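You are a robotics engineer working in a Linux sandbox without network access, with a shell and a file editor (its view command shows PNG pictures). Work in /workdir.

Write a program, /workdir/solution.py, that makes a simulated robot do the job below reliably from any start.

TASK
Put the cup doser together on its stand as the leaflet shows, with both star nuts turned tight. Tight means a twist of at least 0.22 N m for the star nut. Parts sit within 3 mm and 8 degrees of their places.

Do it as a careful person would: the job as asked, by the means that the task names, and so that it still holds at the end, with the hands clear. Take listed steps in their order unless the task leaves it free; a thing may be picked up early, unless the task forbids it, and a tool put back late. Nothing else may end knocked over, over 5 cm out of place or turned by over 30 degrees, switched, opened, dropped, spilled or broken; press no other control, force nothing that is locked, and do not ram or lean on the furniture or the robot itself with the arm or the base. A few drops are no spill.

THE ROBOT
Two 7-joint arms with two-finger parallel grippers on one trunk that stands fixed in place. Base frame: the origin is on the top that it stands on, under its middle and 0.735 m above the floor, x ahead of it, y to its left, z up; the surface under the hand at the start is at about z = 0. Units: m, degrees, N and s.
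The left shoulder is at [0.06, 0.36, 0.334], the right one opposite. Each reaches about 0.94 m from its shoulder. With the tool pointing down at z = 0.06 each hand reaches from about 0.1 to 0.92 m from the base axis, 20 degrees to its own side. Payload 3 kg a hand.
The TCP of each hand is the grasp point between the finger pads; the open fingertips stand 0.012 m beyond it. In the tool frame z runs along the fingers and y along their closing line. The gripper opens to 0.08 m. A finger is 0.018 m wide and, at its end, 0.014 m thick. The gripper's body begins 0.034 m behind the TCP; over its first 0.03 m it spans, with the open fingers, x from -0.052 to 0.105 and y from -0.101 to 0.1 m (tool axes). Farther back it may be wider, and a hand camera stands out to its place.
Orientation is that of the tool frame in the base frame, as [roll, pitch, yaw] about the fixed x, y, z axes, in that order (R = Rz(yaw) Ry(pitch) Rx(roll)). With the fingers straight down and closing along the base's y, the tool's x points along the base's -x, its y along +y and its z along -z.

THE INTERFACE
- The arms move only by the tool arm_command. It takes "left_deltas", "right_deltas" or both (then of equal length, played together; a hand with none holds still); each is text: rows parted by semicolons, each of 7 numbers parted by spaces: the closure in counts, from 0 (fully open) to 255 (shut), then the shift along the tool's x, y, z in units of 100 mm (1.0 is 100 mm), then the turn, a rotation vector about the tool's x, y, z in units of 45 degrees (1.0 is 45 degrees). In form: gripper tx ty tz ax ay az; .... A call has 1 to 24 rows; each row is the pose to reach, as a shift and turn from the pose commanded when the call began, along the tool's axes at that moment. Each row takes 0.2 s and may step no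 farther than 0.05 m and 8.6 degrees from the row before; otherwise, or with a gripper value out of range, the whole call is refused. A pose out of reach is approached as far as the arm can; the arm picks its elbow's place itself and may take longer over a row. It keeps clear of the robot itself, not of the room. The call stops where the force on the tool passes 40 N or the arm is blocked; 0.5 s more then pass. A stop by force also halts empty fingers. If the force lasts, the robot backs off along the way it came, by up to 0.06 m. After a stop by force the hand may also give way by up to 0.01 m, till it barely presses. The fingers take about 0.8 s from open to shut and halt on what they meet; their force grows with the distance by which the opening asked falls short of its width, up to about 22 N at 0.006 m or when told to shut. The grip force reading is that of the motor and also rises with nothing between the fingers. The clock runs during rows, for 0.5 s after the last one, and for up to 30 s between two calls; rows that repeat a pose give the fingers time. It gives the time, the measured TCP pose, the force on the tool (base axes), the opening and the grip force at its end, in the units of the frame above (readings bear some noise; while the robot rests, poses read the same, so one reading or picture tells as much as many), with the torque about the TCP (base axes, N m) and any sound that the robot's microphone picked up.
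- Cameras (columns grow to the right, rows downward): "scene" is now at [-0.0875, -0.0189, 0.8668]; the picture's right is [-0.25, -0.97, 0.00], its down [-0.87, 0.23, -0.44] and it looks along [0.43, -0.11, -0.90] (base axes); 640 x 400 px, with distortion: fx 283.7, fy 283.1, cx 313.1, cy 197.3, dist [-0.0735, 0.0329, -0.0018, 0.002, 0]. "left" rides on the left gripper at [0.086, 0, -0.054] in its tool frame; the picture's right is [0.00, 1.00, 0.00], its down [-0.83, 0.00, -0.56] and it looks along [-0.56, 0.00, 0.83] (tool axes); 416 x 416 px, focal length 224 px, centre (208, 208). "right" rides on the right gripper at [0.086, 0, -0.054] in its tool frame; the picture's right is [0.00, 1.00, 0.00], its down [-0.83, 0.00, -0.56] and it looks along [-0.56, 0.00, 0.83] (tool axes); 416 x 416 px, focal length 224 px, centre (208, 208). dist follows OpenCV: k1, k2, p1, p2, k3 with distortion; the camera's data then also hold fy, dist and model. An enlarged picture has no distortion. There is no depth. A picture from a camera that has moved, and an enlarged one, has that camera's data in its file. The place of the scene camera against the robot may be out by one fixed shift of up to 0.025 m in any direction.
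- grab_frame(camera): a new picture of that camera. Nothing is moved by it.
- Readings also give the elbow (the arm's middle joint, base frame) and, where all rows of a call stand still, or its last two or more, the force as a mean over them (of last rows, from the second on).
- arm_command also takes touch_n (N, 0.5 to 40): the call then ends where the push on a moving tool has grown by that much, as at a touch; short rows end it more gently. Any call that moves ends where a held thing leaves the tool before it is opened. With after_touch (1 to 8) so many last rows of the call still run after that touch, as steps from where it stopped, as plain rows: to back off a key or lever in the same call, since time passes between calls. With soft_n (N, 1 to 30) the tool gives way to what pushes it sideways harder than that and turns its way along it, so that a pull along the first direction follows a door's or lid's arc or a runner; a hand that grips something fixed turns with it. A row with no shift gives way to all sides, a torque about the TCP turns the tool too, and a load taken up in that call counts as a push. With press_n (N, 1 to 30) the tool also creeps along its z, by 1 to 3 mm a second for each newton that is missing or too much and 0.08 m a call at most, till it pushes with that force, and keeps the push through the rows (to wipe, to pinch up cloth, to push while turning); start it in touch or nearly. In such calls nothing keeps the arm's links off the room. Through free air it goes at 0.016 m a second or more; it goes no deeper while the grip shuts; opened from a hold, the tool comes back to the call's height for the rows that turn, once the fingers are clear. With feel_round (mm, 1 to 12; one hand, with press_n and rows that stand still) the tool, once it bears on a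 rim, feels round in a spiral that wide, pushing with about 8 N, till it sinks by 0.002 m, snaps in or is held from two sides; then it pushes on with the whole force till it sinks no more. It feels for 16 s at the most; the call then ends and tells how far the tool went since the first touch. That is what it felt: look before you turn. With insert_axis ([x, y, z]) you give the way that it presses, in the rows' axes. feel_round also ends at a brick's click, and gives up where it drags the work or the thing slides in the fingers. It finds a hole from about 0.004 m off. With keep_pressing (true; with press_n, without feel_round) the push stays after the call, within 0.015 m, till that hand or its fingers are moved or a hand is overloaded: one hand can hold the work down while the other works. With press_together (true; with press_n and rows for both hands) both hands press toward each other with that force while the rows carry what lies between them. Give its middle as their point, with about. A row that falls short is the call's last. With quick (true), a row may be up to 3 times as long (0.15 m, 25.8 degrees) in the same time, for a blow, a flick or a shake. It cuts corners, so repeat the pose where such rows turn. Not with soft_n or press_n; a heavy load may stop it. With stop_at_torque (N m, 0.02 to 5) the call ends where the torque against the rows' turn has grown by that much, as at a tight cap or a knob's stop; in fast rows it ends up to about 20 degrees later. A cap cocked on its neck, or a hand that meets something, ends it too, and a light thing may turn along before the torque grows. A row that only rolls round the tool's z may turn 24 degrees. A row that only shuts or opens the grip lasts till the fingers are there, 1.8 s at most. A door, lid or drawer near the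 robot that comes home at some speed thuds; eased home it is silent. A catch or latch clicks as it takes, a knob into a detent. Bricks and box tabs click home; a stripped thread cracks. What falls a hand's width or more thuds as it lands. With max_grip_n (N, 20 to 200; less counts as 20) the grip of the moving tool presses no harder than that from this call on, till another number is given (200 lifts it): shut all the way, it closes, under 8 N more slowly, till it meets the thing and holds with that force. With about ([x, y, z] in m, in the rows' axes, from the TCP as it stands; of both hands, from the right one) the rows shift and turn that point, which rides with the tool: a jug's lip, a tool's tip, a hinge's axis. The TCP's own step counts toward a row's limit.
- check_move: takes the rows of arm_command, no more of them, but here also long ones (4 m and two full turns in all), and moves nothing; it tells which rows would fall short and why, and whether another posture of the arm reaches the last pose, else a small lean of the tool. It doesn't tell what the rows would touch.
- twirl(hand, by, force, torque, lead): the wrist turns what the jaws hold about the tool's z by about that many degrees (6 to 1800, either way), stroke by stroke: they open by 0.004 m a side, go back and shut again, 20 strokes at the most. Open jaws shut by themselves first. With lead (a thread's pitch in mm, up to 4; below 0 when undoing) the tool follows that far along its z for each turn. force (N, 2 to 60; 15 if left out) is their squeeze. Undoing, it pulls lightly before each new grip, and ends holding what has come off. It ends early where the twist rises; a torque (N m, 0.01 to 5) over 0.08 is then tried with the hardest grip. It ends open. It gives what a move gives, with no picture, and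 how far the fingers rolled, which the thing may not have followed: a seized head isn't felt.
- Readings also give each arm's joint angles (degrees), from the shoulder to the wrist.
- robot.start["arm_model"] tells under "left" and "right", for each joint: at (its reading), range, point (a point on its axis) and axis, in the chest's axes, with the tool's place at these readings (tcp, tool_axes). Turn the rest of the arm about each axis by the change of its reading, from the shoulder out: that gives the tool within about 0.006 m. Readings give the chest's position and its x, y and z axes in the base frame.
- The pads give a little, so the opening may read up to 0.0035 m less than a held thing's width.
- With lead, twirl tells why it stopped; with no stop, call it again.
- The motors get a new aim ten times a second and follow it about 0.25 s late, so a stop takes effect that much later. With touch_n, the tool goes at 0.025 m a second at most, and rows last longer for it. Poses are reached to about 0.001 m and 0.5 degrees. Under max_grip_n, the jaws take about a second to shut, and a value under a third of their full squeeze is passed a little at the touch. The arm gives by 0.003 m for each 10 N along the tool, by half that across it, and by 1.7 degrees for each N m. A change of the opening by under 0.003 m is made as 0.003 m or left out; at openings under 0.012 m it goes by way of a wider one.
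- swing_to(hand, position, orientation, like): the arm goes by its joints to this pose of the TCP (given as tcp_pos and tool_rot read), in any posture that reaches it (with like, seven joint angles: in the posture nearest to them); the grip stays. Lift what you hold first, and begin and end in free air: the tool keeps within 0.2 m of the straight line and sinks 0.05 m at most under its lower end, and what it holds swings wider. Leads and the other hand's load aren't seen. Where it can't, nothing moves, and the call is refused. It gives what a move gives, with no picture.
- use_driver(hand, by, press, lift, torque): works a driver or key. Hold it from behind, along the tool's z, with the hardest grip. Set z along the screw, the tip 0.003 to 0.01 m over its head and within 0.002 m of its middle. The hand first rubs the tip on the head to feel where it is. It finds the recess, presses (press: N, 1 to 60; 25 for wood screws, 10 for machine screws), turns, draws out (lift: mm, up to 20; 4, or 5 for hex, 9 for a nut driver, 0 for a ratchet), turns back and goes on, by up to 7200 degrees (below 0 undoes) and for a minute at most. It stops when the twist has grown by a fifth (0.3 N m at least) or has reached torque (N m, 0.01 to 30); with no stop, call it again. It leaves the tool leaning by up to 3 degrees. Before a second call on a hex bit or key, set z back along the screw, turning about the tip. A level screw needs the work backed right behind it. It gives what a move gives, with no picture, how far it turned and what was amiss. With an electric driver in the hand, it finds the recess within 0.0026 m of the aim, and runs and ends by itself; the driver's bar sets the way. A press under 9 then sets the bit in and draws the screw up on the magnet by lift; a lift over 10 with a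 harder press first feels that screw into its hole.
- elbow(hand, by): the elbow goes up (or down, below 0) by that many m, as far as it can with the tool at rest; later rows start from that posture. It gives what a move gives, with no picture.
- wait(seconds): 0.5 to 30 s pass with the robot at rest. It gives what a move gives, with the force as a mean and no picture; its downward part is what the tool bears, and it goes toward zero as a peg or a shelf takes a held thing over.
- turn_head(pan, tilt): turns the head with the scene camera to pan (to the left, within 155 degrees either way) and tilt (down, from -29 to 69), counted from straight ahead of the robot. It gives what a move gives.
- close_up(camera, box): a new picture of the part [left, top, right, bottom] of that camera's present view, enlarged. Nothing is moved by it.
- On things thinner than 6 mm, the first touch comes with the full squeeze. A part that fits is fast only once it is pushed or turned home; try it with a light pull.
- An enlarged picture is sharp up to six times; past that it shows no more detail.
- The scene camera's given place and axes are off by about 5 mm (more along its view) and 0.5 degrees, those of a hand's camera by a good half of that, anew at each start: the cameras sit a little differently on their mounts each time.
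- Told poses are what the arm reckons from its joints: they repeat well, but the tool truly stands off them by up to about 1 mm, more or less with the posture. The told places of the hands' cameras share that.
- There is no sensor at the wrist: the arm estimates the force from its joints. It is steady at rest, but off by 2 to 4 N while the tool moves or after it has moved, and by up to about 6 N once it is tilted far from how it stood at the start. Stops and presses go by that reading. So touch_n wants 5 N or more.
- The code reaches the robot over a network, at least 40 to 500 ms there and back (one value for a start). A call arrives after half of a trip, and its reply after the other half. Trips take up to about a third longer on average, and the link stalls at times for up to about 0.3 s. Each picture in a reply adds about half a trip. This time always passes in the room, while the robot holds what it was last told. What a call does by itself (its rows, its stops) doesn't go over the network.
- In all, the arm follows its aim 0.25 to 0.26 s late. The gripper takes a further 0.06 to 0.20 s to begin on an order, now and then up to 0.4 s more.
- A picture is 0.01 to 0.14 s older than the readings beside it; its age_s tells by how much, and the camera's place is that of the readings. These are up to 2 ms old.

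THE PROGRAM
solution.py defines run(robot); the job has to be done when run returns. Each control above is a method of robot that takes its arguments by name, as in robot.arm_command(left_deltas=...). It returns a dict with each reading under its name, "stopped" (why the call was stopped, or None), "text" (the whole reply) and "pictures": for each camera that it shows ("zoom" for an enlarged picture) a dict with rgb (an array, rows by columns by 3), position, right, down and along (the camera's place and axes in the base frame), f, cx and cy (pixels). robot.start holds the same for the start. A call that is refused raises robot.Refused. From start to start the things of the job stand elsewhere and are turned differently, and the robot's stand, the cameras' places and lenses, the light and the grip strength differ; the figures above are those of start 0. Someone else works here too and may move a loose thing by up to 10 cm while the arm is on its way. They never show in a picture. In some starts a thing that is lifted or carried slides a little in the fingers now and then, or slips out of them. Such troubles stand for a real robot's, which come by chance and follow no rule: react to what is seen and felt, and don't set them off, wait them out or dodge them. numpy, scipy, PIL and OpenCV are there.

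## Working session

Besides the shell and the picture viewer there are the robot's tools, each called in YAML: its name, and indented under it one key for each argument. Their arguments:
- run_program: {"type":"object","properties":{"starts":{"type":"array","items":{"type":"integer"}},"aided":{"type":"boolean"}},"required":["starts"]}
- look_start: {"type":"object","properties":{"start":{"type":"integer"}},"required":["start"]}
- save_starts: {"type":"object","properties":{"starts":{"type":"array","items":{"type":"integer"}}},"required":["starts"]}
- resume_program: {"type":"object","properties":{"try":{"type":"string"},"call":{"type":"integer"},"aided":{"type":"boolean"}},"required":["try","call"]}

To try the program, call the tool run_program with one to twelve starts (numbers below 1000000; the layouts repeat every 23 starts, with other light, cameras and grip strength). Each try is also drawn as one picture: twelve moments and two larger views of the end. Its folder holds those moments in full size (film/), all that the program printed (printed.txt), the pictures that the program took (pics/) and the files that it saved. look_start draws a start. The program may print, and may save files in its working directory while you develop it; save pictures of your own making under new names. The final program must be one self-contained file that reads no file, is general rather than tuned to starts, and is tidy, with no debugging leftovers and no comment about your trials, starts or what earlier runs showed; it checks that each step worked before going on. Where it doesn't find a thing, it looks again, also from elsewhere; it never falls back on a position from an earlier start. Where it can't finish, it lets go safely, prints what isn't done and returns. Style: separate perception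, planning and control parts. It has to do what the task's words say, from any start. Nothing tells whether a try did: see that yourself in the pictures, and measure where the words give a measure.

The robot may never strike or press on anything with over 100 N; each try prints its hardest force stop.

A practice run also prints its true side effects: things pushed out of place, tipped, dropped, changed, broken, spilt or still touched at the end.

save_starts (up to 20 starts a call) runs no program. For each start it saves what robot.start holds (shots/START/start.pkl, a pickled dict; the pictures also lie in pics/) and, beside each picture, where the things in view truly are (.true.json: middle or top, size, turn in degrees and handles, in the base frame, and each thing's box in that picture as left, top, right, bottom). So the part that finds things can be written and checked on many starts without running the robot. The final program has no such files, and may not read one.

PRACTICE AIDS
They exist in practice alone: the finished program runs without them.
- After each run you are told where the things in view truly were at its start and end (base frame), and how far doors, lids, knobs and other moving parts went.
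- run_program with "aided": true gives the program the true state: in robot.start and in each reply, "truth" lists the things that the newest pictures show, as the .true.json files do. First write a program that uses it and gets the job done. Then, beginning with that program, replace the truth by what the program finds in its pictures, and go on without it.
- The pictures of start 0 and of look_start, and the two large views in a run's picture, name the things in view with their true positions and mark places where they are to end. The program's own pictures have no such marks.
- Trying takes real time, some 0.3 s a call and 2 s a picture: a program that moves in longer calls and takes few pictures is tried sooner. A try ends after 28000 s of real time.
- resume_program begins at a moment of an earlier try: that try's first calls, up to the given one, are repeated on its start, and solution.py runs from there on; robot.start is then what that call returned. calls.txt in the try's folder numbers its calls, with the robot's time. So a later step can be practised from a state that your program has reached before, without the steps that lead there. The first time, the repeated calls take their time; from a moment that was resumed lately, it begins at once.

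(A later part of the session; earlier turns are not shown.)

```bash
cd /workdir && ls && cat build.sh && wc -l src/*.py
```

```text
a.txt
b.txt
build.sh
chk.py
devlib.py
dump.py
e1.py
e2.py
e3.py
e4.py
e5.py
ed.py
exp1.py
exp2.py
exp3.py
exp4.py
exp5_tail.py
exp6_tail.py
fd2.py
fd3.py
fd4.py
fd5.py
fitdims.py
fn.sh
kin.py
meas.py
mont.py
par.pkl
pics
rep.py
resume.pkl
resume.py
runs
shots
solution.py
solution_025.py
src
src_021
src_022
src_023
src_024
src_025
src_027
src_030
src_035
start0
t1.py
t10.py
t11.py
t2.py
t3.py
t4.py
t5.py
t6.py
t7.py
t8.py
t9.py
t_all.py
t_body.py
t_body2.py
t_body3.py
t_body4.py
t_body5.py
t_cal.py
t_chk.py
t_cup.py
t_det.py
t_empty.py
t_feas.py
t_feas2.py
t_feas3.py
t_flip.py
t_front.py
t_h.py
t_hs.py
t_ins.py
t_ins2.py
t_lie.py
t_log.py
t_ly.py
t_map.py
t_nut.py
t_off.py
t_parts.py
t_plan.py
t_rel.py
t_sides.py
t_slips.py
t_stand.py
t_std.py
t_stud.py
t_top.py
t_track.py
t_track2.py
t_x.py
t_y.py
t_z.py
v
v.png
#!/bin/bash
cd /workdir; cat src/p[1-9]_*.py > solution.py; [ "$1" = final ] || cat src/dev_tail.py >> solution.py; python3 -c "import solution" && wc -l solution.py
   149 src/dev_tail.py
   463 src/p1_geometry.py
   561 src/p2_perception.py
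   518 src/p3_planning.py
   305 src/p4_control.py
   598 src/p5_task.py
  2594 total
```

```bash
cd /workdir && cat src/p1_geometry.py
```

```text
"""Assembles the cup doser on its stand, in the order of the leaflet.

Sections: geometry (poses and measured shapes), perception (edge models matched to
pictures), planning (reach and clearance), control (the arms and the head) and the job itself.
Lengths are in metres and angles in degrees, except that shapes are given in millimetres.
"""
import copy
import functools
import itertools
from dataclasses import dataclass

import cv2
import numpy as np
from scipy.optimize import least_squares
from scipy.spatial import cKDTree
from scipy.spatial.transform import Rotation

MM = 0.001


# --------------------------------------------------------------------------------------
# Geometry
# --------------------------------------------------------------------------------------

def make_pose(position=(0, 0, 0), rotation=np.eye(3)):
    pose = np.eye(4)
    pose[:3, :3], pose[:3, 3] = rotation, position
    return pose


def shift(x=0.0, y=0.0, z=0.0):
    return make_pose((x, y, z))


def spin(rotation_vector):
    return Rotation.from_rotvec(rotation_vector, degrees=True).as_matrix()


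def turn(x=0.0, y=0.0, z=0.0):
    return make_pose(rotation=spin([x, y, z]))


def rotation_vector(pose):
    return Rotation.from_matrix(pose[:3, :3]).as_rotvec(degrees=True)


def inverse(pose):
    return make_pose(-pose[:3, :3].T @ pose[:3, 3], pose[:3, :3].T)


def apply(pose, points):
    return np.asarray(points) @ pose[:3, :3].T + pose[:3, 3]


def heading(pose):
    return np.degrees(np.arctan2(pose[1, 0], pose[0, 0]))


def lean(pose):
    """Angle between a pose's z axis and the vertical."""
    return np.degrees(np.arccos(np.clip(pose[2, 2], -1, 1)))


def lying(pose):
    return 45 < lean(pose) < 135


def bearing(pose):
    """The heading of a pose's z axis if that lies nearly level, otherwise of its x axis."""
    return np.degrees(np.arctan2(*pose[1::-1, 2])) if lying(pose) else heading(pose)


def tipping(direction, angle):
    """The turn that tips the vertical by an angle toward a heading."""
    return turn(z=direction) @ turn(y=angle) @ turn(z=-direction)


def apart(a, b):
    """Distance and angle between two poses."""
    return np.linalg.norm(a[:3, 3] - b[:3, 3]), np.linalg.norm(rotation_vector(inverse(a) @ b))


def close(a, b, distance, angle):
    return all(np.less(apart(a, b), (distance, angle)))


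def blend(a, b, share):
    return make_pose(a[:3, 3] + (b[:3, 3] - a[:3, 3]) * share,
                     a[:3, :3] @ spin(rotation_vector(inverse(a) @ b) * share))


def between(a, b, step, angle):
    """Evenly spaced poses after a, up to and including b."""
    count = int(np.ceil(max(*np.divide(apart(a, b), (step, angle)), 1e-6)))
    return [blend(a, b, share) for share in np.arange(1, count + 1) / count]


def at_level(pose, z):
    return shift(z=z - pose[2, 3]) @ pose


def unit(degrees):
    angle = np.radians(degrees)
    return np.stack([np.cos(angle), np.sin(angle)], -1)


def at_height(points, z):
    return np.c_[points, np.broadcast_to(z, len(points))]


def slab_span(start, direction, half):
    """Where lines enter and leave the slab |s| < half."""
    direction = np.where(np.abs(direction) < 1e-9, 1e-9, direction)
    a, b = (-half - start) / direction, (half - start) / direction
    return np.minimum(a, b), np.maximum(a, b)


class Circle:
    def __init__(self, radius, centre=(0, 0)):
        self.radius, self.centre = radius * MM, np.array(centre) * MM

    def loop(self, spacing):
        """Points along the outline and its directions there."""
        angles = np.linspace(0, 360, max(10, int(2 * np.pi * self.radius / spacing)), endpoint=False)
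        return self.centre + self.radius * unit(angles), unit(angles + 90)

    def extremes(self, eye):
        """The places of the upright edges that are seen from an eye."""
        offset = eye[:2] - self.centre
        if np.hypot(*offset) <= self.radius:
            return np.zeros((0, 2))
        spread = np.arccos(self.radius / np.hypot(*offset)) * np.array([1, -1])
        return self.centre + self.radius * unit(np.degrees(np.arctan2(offset[1], offset[0]) + spread))

    def span(self, start, direction, grow):
        start = start - self.centre
        a, b = (direction ** 2).sum(1) + 1e-14, (start * direction).sum(1)
        root = np.sqrt(np.maximum(b * b - a * ((start ** 2).sum(1) - (self.radius + grow) ** 2), 0))
        return (-b - root) / a, (-b + root) / a

    def distance(self, points):
        return np.hypot(points[:, 0] - self.centre[0], points[:, 1] - self.centre[1]) - self.radius


class Polygon:
    """A convex outline with pairs of parallel sides; the first pair faces along x."""

    def __init__(self, widths, centre=(0, 0)):
        self.halves, self.centre = np.array(widths) * MM / 2, np.array(centre) * MM
        sides = unit(np.arange(2 * len(widths)) * 180 / len(widths))
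        self.normals, halves = sides[:len(widths)], np.tile(self.halves, 2)
        self.corners = self.centre + [np.linalg.solve(sides[[i - 1, i]], halves[[i - 1, i]])
                                      for i in range(len(sides))]

    def loop(self, spacing):
        points, directions = [], []
        for a, b in zip(self.corners, np.roll(self.corners, -1, 0)):
            count = max(2, int(np.hypot(*(b - a)) / spacing))
            points.append(a + np.outer((np.arange(count) + 0.5) / count, b - a))
            directions.append(np.tile((b - a) / np.hypot(*(b - a)), (count, 1)))
        return np.vstack(points), np.vstack(directions)

    def extremes(self, eye):
        return self.corners

    def span(self, start, direction, grow):
        enter, leave = slab_span((start - self.centre) @ self.normals.T, direction @ self.normals.T,
                                 self.halves + grow)
        return enter.max(1), leave.min(1)

    def distance(self, points):
        return (np.abs((points[:, :2] - self.centre) @ self.normals.T) - self.halves).max(1)


def rectangle(x0, x1, y0, y1):
    return Polygon((abs(x1 - x0), abs(y1 - y0)), ((x0 + x1) / 2, (y0 + y1) / 2))


def hexagon(width):
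    return Polygon((width,) * 3)


def star(radius, depth, z):
    """Edge points and directions of a six-lobed outline with a lobe along x."""
    angles = np.arange(0, 360, 5.0)
    points = unit(angles) * (radius + depth * np.cos(np.radians(6 * angles)))[:, None] * MM
    directions = np.roll(points, -1, 0) - np.roll(points, 1, 0)
    return at_height(points, z * MM), at_height(directions / np.hypot(*directions.T)[:, None], 0)


class Block:
    """An upright prism with holes through it. `edges` names those that show in pictures."""

    def __init__(self, outline, bottom, top, holes=(), edges='top bottom sides', spacing=1.5):
        self.outline, self.holes, self.edges = outline, holes, edges
        self.bottom, self.top, self.spacing = bottom * MM, top * MM, spacing * MM

    def loops(self):
        for outline in (self.outline, *self.holes):
            points, directions = outline.loop(self.spacing)
            for name, z in (('top', self.top), ('bottom', self.bottom)):
                if name in self.edges:
                    yield at_height(points, z), at_height(directions, 0)

    def sides(self, eye):
        heights = np.arange(self.bottom + self.spacing, self.top - self.spacing / 2, self.spacing)
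        for place in self.outline.extremes(eye) if 'sides' in self.edges else ():
            yield at_height(np.tile(place, (len(heights), 1)), heights), np.tile([0, 0, 1.0], (len(heights), 1))

    def hides(self, points, sight, grow):
        enter, leave = slab_span(points[:, 2] - (self.top + self.bottom) / 2, sight[:, 2],
                                 (self.top - self.bottom) / 2 + grow)
        near, far = self.outline.span(points[:, :2], sight[:, :2], grow)
        enter, leave = np.maximum(np.maximum(enter, near), 0), np.minimum(np.minimum(leave, far), 1)
        hidden = enter < leave
        for hole in self.holes if hidden.any() else ():
            near, far = hole.span(points[:, :2], sight[:, :2], -grow)
            hidden &= (near > enter) | (far < leave)
        return hidden

    def distance(self, points):
        return np.maximum(self.outline.distance(points),
                          np.maximum(points[:, 2] - self.top, self.bottom - points[:, 2]))

    def surface(self):
        spacing = max(4 * MM, 1.5 * self.spacing)
        rim = np.vstack([self.outline.loop(spacing)[0], getattr(self.outline, 'corners', np.zeros((0, 2)))])
        levels = np.linspace(self.bottom, self.top, int((self.top - self.bottom) / (1.5 * spacing)) + 2)
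        face = np.array(list(itertools.product(*(np.arange(a, b, 1.5 * spacing)
                                                 for a, b in zip(rim.min(0), rim.max(0))))))
        solid = np.all([self.outline.distance(face) < 0] + [hole.distance(face) > 0 for hole in self.holes], axis=0)
        return np.vstack([at_height(rim, z) for z in levels] + [at_height(face[solid], self.top)])


class Shape:
    """A rigid body made of blocks, with the edges by which it is recognised."""

    def __init__(self, *blocks, loops=()):
        self.blocks = blocks
        self.loops = [loop for block in blocks for loop in block.loops()] + list(loops)
        self.surface = np.vstack([block.surface for block in blocks])
        self.low, self.high = self.surface.min(0), self.surface.max(0)
        self.middle, self.height = (self.low + self.high) / 2, self.high[2]
        self.radius = np.linalg.norm(self.surface - self.middle, axis=1).max()

    def edges(self, eye):
        lines = self.loops + [side for block in self.blocks for side in block.sides(eye)]
        return np.vstack([points for points, _ in lines]), np.vstack([along for _, along in lines])

    def hides(self, points, eye, grow):
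        """Which of the points this shape, thickened by `grow`, hides from the eye."""
        return np.any([block.hides(points, eye - points, grow) for block in self.blocks], axis=0)

    def distance(self, points, limit):
        """How near the points come to this shape (below zero: inside it), up to `limit`."""
        points = points[np.all((points > self.low - limit) & (points < self.high + limit), axis=1)]
        return min(block.distance(points[(points[:, 2] > block.bottom - limit) & (points[:, 2] < block.top + limit)])
                   .min(initial=limit) for block in self.blocks)


def tube(inner, outer, bottom, top, **options):
    return Block(Circle(outer), bottom, top, [Circle(inner)], **options)


def box(x0, x1, y0, y1, bottom, top, edges='', **options):
    return Block(rectangle(x0, x1, y0, y1), bottom, top, edges=edges, **options)


def disc(hole_radius, hub_radius):
    holes = [Circle(hole_radius, HOLE_CIRCLE / MM * unit(60 * i)) for i in range(6)]
    return Shape(Block(Circle(77.7), 0, 6, holes, edges='top', spacing=3),
                 Block(Circle(hub_radius), 6, 26, [hexagon(24.3)], edges='top sides', spacing=2))


@functools.lru_cache(maxsize=64)
def hand_shape(opening):
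    """The gripper with its camera, in the tool frame."""
    half = opening / MM / 2
    fingers = [box(-wide, wide, side * (half + inner), side * (half + outer), back, front)
               for side in (1, -1)
               for wide, inner, outer, back, front in ((9, 0, 14.5, -6, 12), (10, 6, 21, -14, -6),
                                                       (10.5, 11, 26.5, -34, -14))]
    return Shape(*fingers, box(-22, 22, -103, 103, -118, -34, spacing=8), box(-53, -22, -17, 17, -81, -43),
                 box(69, 106, -14, 14, -83, -46), box(22, 69, -8, 8, -98, -70),
                 Block(Circle(47), -290, -95, edges='', spacing=12),
                 box(-35, 35, 0, 90, -162, -118, spacing=12))


HOLE_CIRCLE = 55 * MM
POST = 112 * MM

# The stand's origin is under the shaft, and its x axis points at the post.
STAND = Shape(box(-95, 144.5, -99, 88, 0, 12, edges='top', spacing=4),
              Block(Circle(79.8), 12, 16, edges='top', spacing=3),
              Block(hexagon(24), 16, 87.5, spacing=2), Block(hexagon(19), 87.5, 91, edges='top'),
              Block(Circle(3.9), 91, 107, edges='sides'),
              Block(Polygon((14, 14), (112, 0)), 12, 100, spacing=2),
              Block(Polygon((10, 10), (112, 0)), 100, 103, edges='top'),
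              Block(Circle(3.9, (112, 0)), 103, 119, edges='sides'))

# The leaflet's origin is the middle of its lower edge; its z axis is the printed side.
LEAFLET = Shape(box(0, 305, -210, 210, -4, 0, edges='top', spacing=6))
LEAFLET_SLOPE = turn(y=-63.5)
LEAFLET_PROP = Shape(*(box(0.5 * z, 190 - 0.3 * z, -210, 210, z - 25, z, spacing=10) for z in range(25, 226, 25)))

# The room that is left to whatever stands beside the table. Its x axis points away from the table's edge.
BESIDE = Shape(box(25, 725, -550, 550, 0, 290, spacing=10))


def mast_x(z):
    """Where the mast, which leans back, stands at a height."""
    return -0.13 * (z - 0.11)


def arm_bases(foot, shoulder):
    return [block for y in (-360, 360) for block in (
        Block(Circle(shoulder, (60, y)), 150, 420, edges='', spacing=6),
        Block(Circle(foot, (60, y)), 0, 152, edges='', spacing=5), box(-95, 60, y - foot, y + foot, 0, 152, spacing=5))]


# The mast and the arms' bases, and the berth that the robot gives the latter when it moves.
TRUNK = Shape(Block(Circle(48), 0, 92, edges='', spacing=4), box(-108, 71, -30, 30, 90, 110, spacing=3),
              *(Block(Circle(22, (mast_x(z * MM) / MM, 0)), z, z + 60, edges='', spacing=6)
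                for z in range(110, 660, 60)), *arm_bases(76, 60))
BERTH = Shape(*arm_bases(104, 80))


@dataclass(frozen=True, eq=False)
class Kind:
    """A kind of part. Its origin is the middle of its underside, as it is fitted."""
    name: str
    shape: Shape
    colour: str
    share: float          # the least share of its area that shows this colour
    symmetry: int = 1     # how many turns about z look alike; 0 for a round part
    width: float = 0.0    # across the place where it is gripped
    overlap: float = 0.0  # how far the fingertips reach down past its top
    tumbles: tuple = ()   # the tilts about y, other than upright, at which it comes to rest
    twist: float = 0.0    # the turn about z at which it rests on its side
    push_fit: bool = False

    @property
    def steel(self):
        """Bright steel has no colour of its own: it is dark inside, and mirrors the room and the table outside."""
        return self.colour == 'dark'


RING = Kind('thrust ring', Shape(tube(14.5, 21.7, 0, 10)), 'brass', 0.08, 0, 44 * MM, 8 * MM)
SLEEVE = Kind('post sleeve', Shape(tube(10.25, 14.8, 0, 71, spacing=2)), 'dark', 0.05, 0, 30 * MM, 13 * MM, (90,))
CUP_DISC = Kind('cup disc', disc(15.3, 20.2), 'pale', 0.3, 6, 41 * MM, 11 * MM)
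CUP = Kind('dosing cup', Shape(tube(13.7, 15, 0, 38.5), tube(15, 18.4, 14.5, 17)),
           'dark', 0.15, 0, 30 * MM, 12 * MM, (95, 180))
SPACER = Kind('dose spacer', Shape(tube(14.5, 20.8, 0, 14)), 'orange', 0.1, 0, 42 * MM, 9 * MM)
LINER_DISC = Kind('liner disc', disc(12.3, 20.7), 'pale', 0.3, 6, 42 * MM, 13 * MM)
LINER = Kind('cup liner', Shape(tube(10, 12, 1, 30, edges='bottom sides'), tube(10, 11, 0, 1, edges=''),
                                tube(13, 16.9, 30, 40, edges='top sides'), tube(10, 16.9, 30, 31, edges='bottom')),
             'blue', 0.4, 0, 34 * MM, 8 * MM, (81, 180), push_fit=True)
SCRAPER = Kind('scraper', Shape(Block(Polygon((29.7, 29.7)), 0, 20, [Polygon((14.7, 14.7))]),
                                box(-7, 7, -78, -15, 11, 20, edges='top bottom sides', spacing=2.5),
                                box(-3, 3, -76, -33, 0, 11)),
               'red', 0.45, 1, 30 * MM, 13 * MM, (90, -90, 180), twist=7)
NUT = Kind('star nut', Shape(Block(Circle(17), 0, 6, edges='bottom'), Block(Circle(17), 6, 20.5, edges=''),
                             loops=[star(16.5, 1.5, 22), star(18.5, 1.5, 20)]),
           'grey', 0.6, 6, 35 * MM, 8 * MM, (90, 180), twist=30)
KINDS = (RING, SLEEVE, CUP_DISC, CUP, SPACER, LINER_DISC, LINER, SCRAPER, NUT)
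DISCS = {CUP_DISC, LINER_DISC}
LOOK_ALIKES = {SLEEVE, CUP, NUT}


@dataclass(frozen=True, eq=False)
class Seat:
    """Where a part belongs: on the stand, or on the disc that `on` names."""
    kind: Kind
    pose: np.ndarray
    depth: float          # how far the part slides on its shaft or in its hole
    on: Kind = None


def holes(kind, on, z, depth):
    return [Seat(kind, shift(*HOLE_CIRCLE * unit(60 * i), z), depth, on) for i in range(6)]


# The leaflet's steps 2 to 9.
SEATS = [Seat(SLEEVE, shift(POST, 0, 12 * MM), 91 * MM), Seat(RING, shift(z=16 * MM), 75 * MM),
         Seat(CUP_DISC, shift(z=26 * MM), 65 * MM),
         *holes(CUP, CUP_DISC, -8.5 * MM, 14.5 * MM),
         Seat(SPACER, shift(z=52 * MM), 39 * MM),
         Seat(LINER_DISC, shift(z=66 * MM), 25 * MM),
         *holes(LINER, LINER_DISC, -24 * MM, 30 * MM),
         Seat(SCRAPER, shift(POST, 0, 83 * MM) @ turn(z=-90), 20 * MM),
         Seat(NUT, shift(z=92 * MM), 15 * MM), Seat(NUT, shift(POST, 0, 103 * MM), 16 * MM)]


def last_seat(kind):
    return next(seat for seat in reversed(SEATS) if seat.kind is kind)


@dataclass(eq=False)
class Body:
    """A shape at a pose; `kind` is given for the doser's parts."""
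    shape: Shape
    pose: np.ndarray
    kind: Kind = None

    @property
    def middle(self):
        return apply(self.pose, self.shape.middle)

    @property
    def surface(self):
        return apply(self.pose, self.shape.surface)

    @property
    def lowest(self):
        return self.surface[:, 2].min()

    def moved(self, pose):
        return Body(self.shape, pose, self.kind)


def part_at(kind, pose):
    return Body(kind.shape, pose, kind)


def grounded(kind, pose):
    """A part's pose, raised or lowered until it touches the table."""
    return shift(z=-apply(pose, kind.shape.surface)[:, 2].min()) @ pose


def resting(kind, yaw, tilt):
    """A part's pose on the table."""
    return grounded(kind, turn(z=yaw) @ turn(y=tilt) @ turn(z=kind.twist * np.sin(np.radians(tilt))))


def nearest_rest(kind, pose):
    """The tilt at which a part would come to rest."""
    return min((0, *kind.tumbles), key=lambda tilt: (abs(abs(tilt) - lean(pose)), tilt * pose[2, 0]))


def leaning(part):
    """The turn by which a part is tipped from standing squarely on a face; none for one that lies on a round side."""
    if lying(part.pose) and part.kind is not SCRAPER:
        return np.eye(4)
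    axis = part.pose[:3, 0 if lying(part.pose) else 2]
    x, y, z = axis * np.sign(axis[2])
    return tipping(*np.degrees([np.arctan2(y, x), np.arctan2(np.hypot(x, y), z)]))


def over(part, pose):
    """A part with the height and attitude of a pose, above the place where it is."""
    return part.moved(shift(*(part.middle - apply(pose, part.shape.middle))[:2]) @ pose)


def at_rest(part, level=0.0):
    """A part, put straight in the nearest of the ways in which it can rest on a level."""
    tilt = nearest_rest(part.kind, part.pose)
    yaw = bearing(part.pose) - bearing(turn(y=tilt)) if part.kind.symmetry or tilt % 180 else 0
    return over(part, shift(z=level) @ resting(part.kind, yaw, tilt))


def levelled(body):
    return body.moved(make_pose(body.pose[:3, 3] * (1, 1, 0), spin([0, 0, heading(body.pose)])))
```

```bash
cd /workdir && sed -n 1,300p src/p2_perception.py
```

```text
# --------------------------------------------------------------------------------------
# Perception
# --------------------------------------------------------------------------------------

class Picture:
    """A picture without distortion, with its camera's pose in the base frame."""

    def __init__(self, rgb, pose, focal, centre):
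        self.rgb, self.pose, self.focal, self.centre = rgb, pose, focal, np.array(centre)
        self.size = np.array(rgb.shape[1::-1])
        self.smooth = cv2.GaussianBlur(rgb.astype(np.float32), (0, 0), 0.8)
        dx, dy = (cv2.Sobel(self.smooth, cv2.CV_32F, *order, scale=1 / 8) for order in ((1, 0), (0, 1)))
        energy = (dx * dx + dy * dy).sum(2)
        self.noise = max(1.0, 1.5 * np.sqrt(np.median(energy)))
        # Edge direction as a doubled angle, so that the sign of the contrast does not matter.
        self.field = (((dx * dx - dy * dy).sum(2) + 2j * (dx * dy).sum(2))
                      / (energy + (2.5 * self.noise) ** 2)).astype(np.complex64)

    @classmethod
    def from_reply(cls, data):
        axes = Rotation.from_matrix(np.c_[data['right'], data['down'], data['along']]).as_matrix()
        return cls(np.asarray(data['rgb']), make_pose(data['position'], axes), data['f'],
                   (data['cx'] - 0.5, data['cy'] - 0.5))

    @property
    def eye(self):
        return self.pose[:3, 3]

    def seen_from(self, pose):
        picture = copy.copy(self)
        picture.pose = pose
        return picture

    def reduced(self, point, pixel):
        """This picture, made coarser if a pixel covers less than `pixel` at the point."""
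        scale = self.pixel_size(point) / pixel
        if scale > 0.8:
            return self
        rgb = cv2.resize(self.rgb, None, fx=scale, fy=scale, interpolation=cv2.INTER_AREA)
        return Picture(rgb, self.pose, self.focal * scale, (self.centre + 0.5) * scale - 0.5)

    def pixel_size(self, point):
        return max((point - self.eye) @ self.pose[:3, 2], 0.02) / self.focal

    def project(self, points):
        local = apply(inverse(self.pose), points)
        return self.centre + self.focal * local[..., :2] / np.maximum(local[..., 2:], 1e-3)

    def contains(self, pixels, border=2):
        return np.all((pixels > border) & (pixels < self.size - 1 - border), axis=-1)

    def on_plane(self, pixel, z):
        """Where a pixel's ray meets a level plane."""
        ray = self.pose[:3, :3] @ np.r_[(pixel - self.centre) / self.focal, 1]
        return self.eye + ray * (z - self.eye[2]) / min(ray[2], -1e-3)

    def normals(self, points, directions):
        along = self.project(points + 0.1 * MM * directions) - self.project(points)
        return np.c_[along[:, 1], -along[:, 0]] / (np.hypot(*along.T)[:, None] + 1e-12)

    def unhidden(self, points, bodies, grow=0.5 * MM):
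        free = self.contains(self.project(points))
        for body in bodies:
            if free.any():
                local = inverse(body.pose)
                free[free] = ~body.shape.hides(apply(local, points[free]), apply(local, self.eye), grow)
        return free

    def edges(self, body, others=()):
        """The edge points of a body that show, their directions, and their share of all that face the camera."""
        eye = apply(inverse(body.pose), self.eye)
        points, directions = body.shape.edges(eye)
        facing = ~body.shape.hides(points, eye, -0.3 * MM)
        points, directions = apply(body.pose, points[facing]), directions[facing] @ body.pose[:3, :3].T
        free = self.unhidden(points, others)
        return points[free], directions[free], free.mean()

    def masks(self):
        """For each colour, how well each pixel has it. Glare may be brass or orange."""
        hue, saturation, value = cv2.split(cv2.cvtColor(self.smooth / 255, cv2.COLOR_RGB2HSV))
        green = (hue > 80) & (hue < 185) & (saturation > 0.12) & (value > 0.15)
        level, tint = (np.median(value[green]), np.median(saturation[green])) if green.mean() > 0.02 else (0.5, 0.25)
        strong = (saturation > 0.4) & (value > 0.12)
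        dark = (value < 0.62 * level) & ~(strong & ~green)
        glare = 0.4 * ((value > 0.97) & (saturation < 0.45) & ~green)
        masks = {'red': strong & ((hue < 12) | (hue > 340)), 'blue': (saturation > 0.3) & (hue > 195) & (hue < 250),
                 'orange': np.maximum(strong & (hue >= 10) & (hue < 35), glare),
                 'brass': np.maximum(strong & (hue >= 33) & (hue < 75), glare),
                 'green': green, 'dark': dark, 'grey': dark | (saturation < 0.65 * tint),
                 'pale': (saturation < 0.25) & (value > 0.6 * level) & ~(green & (value < 1.2 * level))}
        return {colour: mask.astype(np.float32) for colour, mask in masks.items()}

    def silhouette(self, body):
        region = np.zeros(self.rgb.shape[:2], np.uint8)
        for block in body.shape.blocks:
            pixels = np.clip(self.project(apply(body.pose, block.surface)), -4000, 4000)
            cv2.fillConvexPoly(region, cv2.convexHull(np.round(pixels).astype(np.int32)), 1)
        return region > 0

    def colour_share(self, body, colour=None):
        """How much of the area that a part covers has its colour, or another one."""
        region = self.silhouette(body)
        return self.masks[colour or body.kind.colour][region].mean() if region.any() else 0.0

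    def contrast(self, body, colour):
        """How much more of a colour there is where a body stands than around it."""
        gaps = cv2.distanceTransform(np.uint8(~self.silhouette(body)), cv2.DIST_L2, 3) * self.pixel_size(body.middle)
        around = (gaps > 1.5 * MM) & (gaps < 7 * MM)
        return self.colour_share(body, colour) - self.masks[colour][around].mean() if around.any() else 0.0


def sample(image, pixels):
    pixels = pixels.astype(np.float32)
    return cv2.remap(image, pixels[..., 0], pixels[..., 1], cv2.INTER_LINEAR, borderMode=cv2.BORDER_REPLICATE)


def edge_offsets(picture, pixels, normals, reach):
    """Offsets and strengths of the colour steps that lie across each edge point, within `reach` pixels."""
    steps = np.arange(-reach - 1, reach + 1.01, 0.5)
    across = pixels[:, None] + normals[:, None] * steps[:, None]
    along = np.c_[-normals[:, 1], normals[:, 0]][:, None]
    rows = [sample(picture.smooth, across + k * along) for k in (-1, 0, 1)]
    profile = sum(rows) / 3
    slope = np.linalg.norm(profile[:, 2:] - profile[:, :-2], axis=2)
    drift = np.linalg.norm(rows[2] - rows[0], axis=2)[:, 2:-2] / 2
    before, here, after = slope[:, :-2], slope[:, 1:-1], slope[:, 2:]
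    peak = (here >= before) & (here > after) & (here > 1.2 * picture.noise) & (drift < 0.6 * here)
    offsets = steps[2:-2] + 0.25 * (before - after) / np.minimum(before - 2 * here + after, -1e-6)
    return np.where(peak, offsets, 0), peak * here ** 2 / (here ** 2 + (3 * picture.noise) ** 2)


@dataclass
class Match:
    picture: Picture
    body: Body
    support: float    # how well the picture's edges bear out the model's, from 0 to 1
    shown: float      # the share of the model's edges that is in view

    def colour(self):
        return self.picture.colour_share(self.body)

    def outlined(self):
        """Whether the edges show. A nut that has fallen over has so few that it also has to show as a patch."""
        if self.shown <= 0.3 or self.support <= 0.72 - 0.3 * self.shown:
            return False
        if self.body.kind is not NUT or lean(self.body.pose) < 45:
            return True
        colours = ['dark'] if lying(self.body.pose) else ['dark', 'grey']
        return any(self.picture.contrast(self.body, colour) > 0.25 for colour in colours)

    def stands_out(self):
        """Whether a steel part, whose edges may be faint, shows as a grey patch on the table."""
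        return (self.body.kind.steel and self.body.lowest < 6 * MM and self.shown > 0.6 and self.support > 0.24
                and self.picture.contrast(self.body, 'grey') > 0.25)

    @property
    def likely(self):
        """Good enough for a part that is expected there."""
        return self.outlined and (self.body.kind.steel or self.colour > 0.4 * self.body.kind.share) or self.stands_out

    @property
    def sure(self):
        return self.outlined and self.colour > self.body.kind.share or lying(self.body.pose) and self.stands_out

    @property
    def striking(self):
        """Good enough for a part in any attitude. That rules out one seen so flat that a straight edge would do."""
        if not (self.outlined and self.support > 0.6 and self.colour > self.body.kind.share):
            return False
        normals = self.picture.normals(*self.picture.edges(self.body)[:2])
        return abs(np.mean((normals @ [1, 1j]) ** 2)) < 0.7 and self.body.lowest > -8 * MM

    @property
    def merit(self):
        return self.support * min(1, 0.4 + self.shown) + 0.3 * min(self.colour, 0.5)


@dataclass
class Play:
    """How far a pose may be from the one expected: along and about the given axes, at a pivot."""
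    along: tuple
    about: tuple
    axes: np.ndarray = None
    pivot: np.ndarray = None


def fit(picture, body, play, others=(), expected=None, reach=2 * MM):
    """Moves a body, within its play about the expected pose, until its edges lie on the picture's."""
    expected = body.pose if expected is None else expected
    axes = np.eye(3) if play.axes is None else play.axes
    pivot = apply(inverse(expected), apply(expected, body.shape.middle) if play.pivot is None else play.pivot)
    # The last unknown is the model's scale, as blur makes outlines look a little larger or smaller.
    stiffness = 1 / np.r_[play.along, play.about, 0.1 * MM / body.shape.radius] ** 2
    pixel = picture.pixel_size(body.middle)
    tolerance, noise = max(0.9, 0.35 * MM / pixel), max(1.0, 0.4 * MM / pixel)
    pose, scale, support, shown = body.pose, 0.0, 0.0, 0.0
    for width in (max(2.5, reach / pixel), max(2.5, reach / pixel / 2), max(2, 2 * tolerance)):
        points, directions, shown = picture.edges(body.moved(pose), others)
        if len(points) < 12:
            return Match(picture, body.moved(pose), 0.0, 0.0)
        local, normals = apply(inverse(pose), points) - pivot, picture.normals(points, directions)
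        origin = picture.project(apply(pose, pivot + local * (1 + scale)))
        offsets, strengths = edge_offsets(picture, origin, normals, width)
        for window in np.geomspace(width, max(tolerance, width / 3), 4):
            centre = apply(pose, pivot)
            arms = local @ pose[:3, :3].T * (1 + scale)
            pixels = picture.project(centre + arms)
            gaps = offsets - ((pixels - origin) * normals).sum(1)[:, None]
            weights = strengths / (1 + (gaps / window) ** 2) ** 2
            nearest = np.arange(len(gaps)), weights.argmax(1)
            gaps, weights = gaps[nearest], weights[nearest]
            depth = (centre + arms - picture.eye) @ picture.pose[:3, 2]
            gradient = (np.c_[picture.focal * normals, -((pixels - picture.centre) * normals).sum(1)]
                        @ picture.pose[:3, :3].T / depth[:, None])
            jacobian = np.c_[gradient @ axes, np.radians(np.cross(arms, gradient)) @ axes, (gradient * arms).sum(1)]
            error = np.r_[(centre - apply(expected, pivot)) @ axes, rotation_vector(pose @ inverse(expected)) @ axes,
                          scale]
            weighted = jacobian.T * weights / noise ** 2
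            step = np.linalg.solve(weighted @ jacobian + np.diag(stiffness), weighted @ gaps - stiffness * error)
            pose = make_pose(centre + axes @ step[:3], spin(axes @ step[3:6])) @ shift(*-centre) @ pose
            scale += step[6]
        moved = jacobian @ step + ((pixels - origin) * normals).sum(1)
        support = (strengths * np.exp(-0.5 * ((offsets - moved[:, None]) / tolerance) ** 2)).max(1).mean()
    return Match(picture, body.moved(pose), support, shown)


def sweep(picture, body, reach, others=()):
    """Slides a body's edges over the picture by up to `reach` pixels; gives the score of each shift."""
    points, directions, _ = picture.edges(body, others)
    scores = np.zeros((2 * reach + 1,) * 2, np.float32)
    if len(points) < 12:
        return scores
    chosen = np.linspace(0, len(points) - 1, min(len(points), 110)).astype(int)
    points, normals = points[chosen], picture.normals(points[chosen], directions[chosen])
    field = np.pad(picture.field, reach)
    for (u, v), wanted in zip(np.round(picture.project(points)).astype(int), (normals @ [1, -1j]) ** 2):
        scores += (field[v:v + 2 * reach + 1, u:u + 2 * reach + 1] * np.complex64(wanted)).real
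    return scores / len(points)


def best_shifts(picture, body, reach, least, others=()):
    """The level shifts of a body at which its edges match best, as (score, body) pairs."""
    scores = sweep(picture, body, reach, others)
    peaks = np.argwhere((scores >= cv2.dilate(scores, np.ones((9, 9)))) & (scores > least))
    middle, corner = body.middle, picture.project(body.middle) - reach
    return [(scores[v, u], body.moved(shift(*picture.on_plane(corner + (u, v), middle[2]) - middle) @ body.pose))
            for v, u in peaks]


ON_TABLE = Play((0.02, 0.02, 1.5 * MM), (0.3, 0.3, 20))
UNDER_HAND = Play((0.02, 0.02, 0.5 * MM), (0.2, 0.2, 20))
ASKEW = Play((0.02, 0.02, 0.01), (10, 10, 20))


def rest_poses(kind, tilt, level):
    """The poses on a level, above the origin, in which a part with that tilt looks different."""
    repeats = 1 if tilt % 180 else kind.symmetry
    yaws = np.arange(0, 360 / repeats, np.degrees(3.5 * MM / kind.shape.radius)) if repeats else [0]
    return [shift(z=level) @ resting(kind, yaw, tilt) for yaw in yaws]


def askew_poses(kind, level):
    """The poses on a level, above the origin, in which a part could lean on something."""
    steepest = 39 if kind is SCRAPER or kind in DISCS else 180 if kind.tumbles else 91
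    twists = np.arange(0, 360 / kind.symmetry, 30 if kind is NUT else 10) if kind.symmetry else [0]
    return [shift(z=level) @ grounded(kind, tipping(direction, angle) @ turn(z=twist))
            for angle in range(0, steepest + 1, 13) for twist in twists
            for direction in np.linspace(0, 360, 1 + int(27 * np.sin(np.radians(angle))), endpoint=False)]


def in_reach(place, slack):
    return -0.08 - slack < place[0] < 0.8 + slack and abs(place[1]) < 1.1 + slack


def search(picture, kind, rests, wanted=in_reach, others=(), cell=0.07, play=ON_TABLE):
    """Looks all over a picture for a kind of thing in any of its rest poses, at places that are `wanted`."""
    reach = max(8, int(cell * picture.focal))
    faint = kind.steel and lying(rests[0]) and part_at(kind, rests[0]).lowest < 6 * MM
    colour, least = ('grey', 0.2) if faint else (kind.colour, 0.27)
    sums = cv2.integral(picture.masks[colour])
    found = []
    for pixel in itertools.product(*(np.arange(reach, size + reach, 2 * reach) for size in picture.size)):
        pixel = np.minimum(pixel, picture.size - reach)
        place = picture.on_plane(pixel, apply(rests[0], kind.shape.middle)[2])
        extent = kind.shape.radius / picture.pixel_size(place)
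        half = reach + extent / 2
        (u0, v0), (u1, v1) = np.clip([pixel - half, pixel + half], 0, picture.size).astype(int)
        coloured = sums[v1, u1] - sums[v0, u1] - sums[v1, u0] + sums[v0, u0]
        if coloured < 0.08 * extent ** 2 or not wanted(place, 1.5 * cell * np.linalg.norm(place - picture.eye)):
            continue
        for rest in rests:
            middle = apply(rest, kind.shape.middle)
            body = part_at(kind, shift(*picture.on_plane(pixel, middle[2]) - middle) @ rest)
            found += best_shifts(picture, body, reach, least)
```

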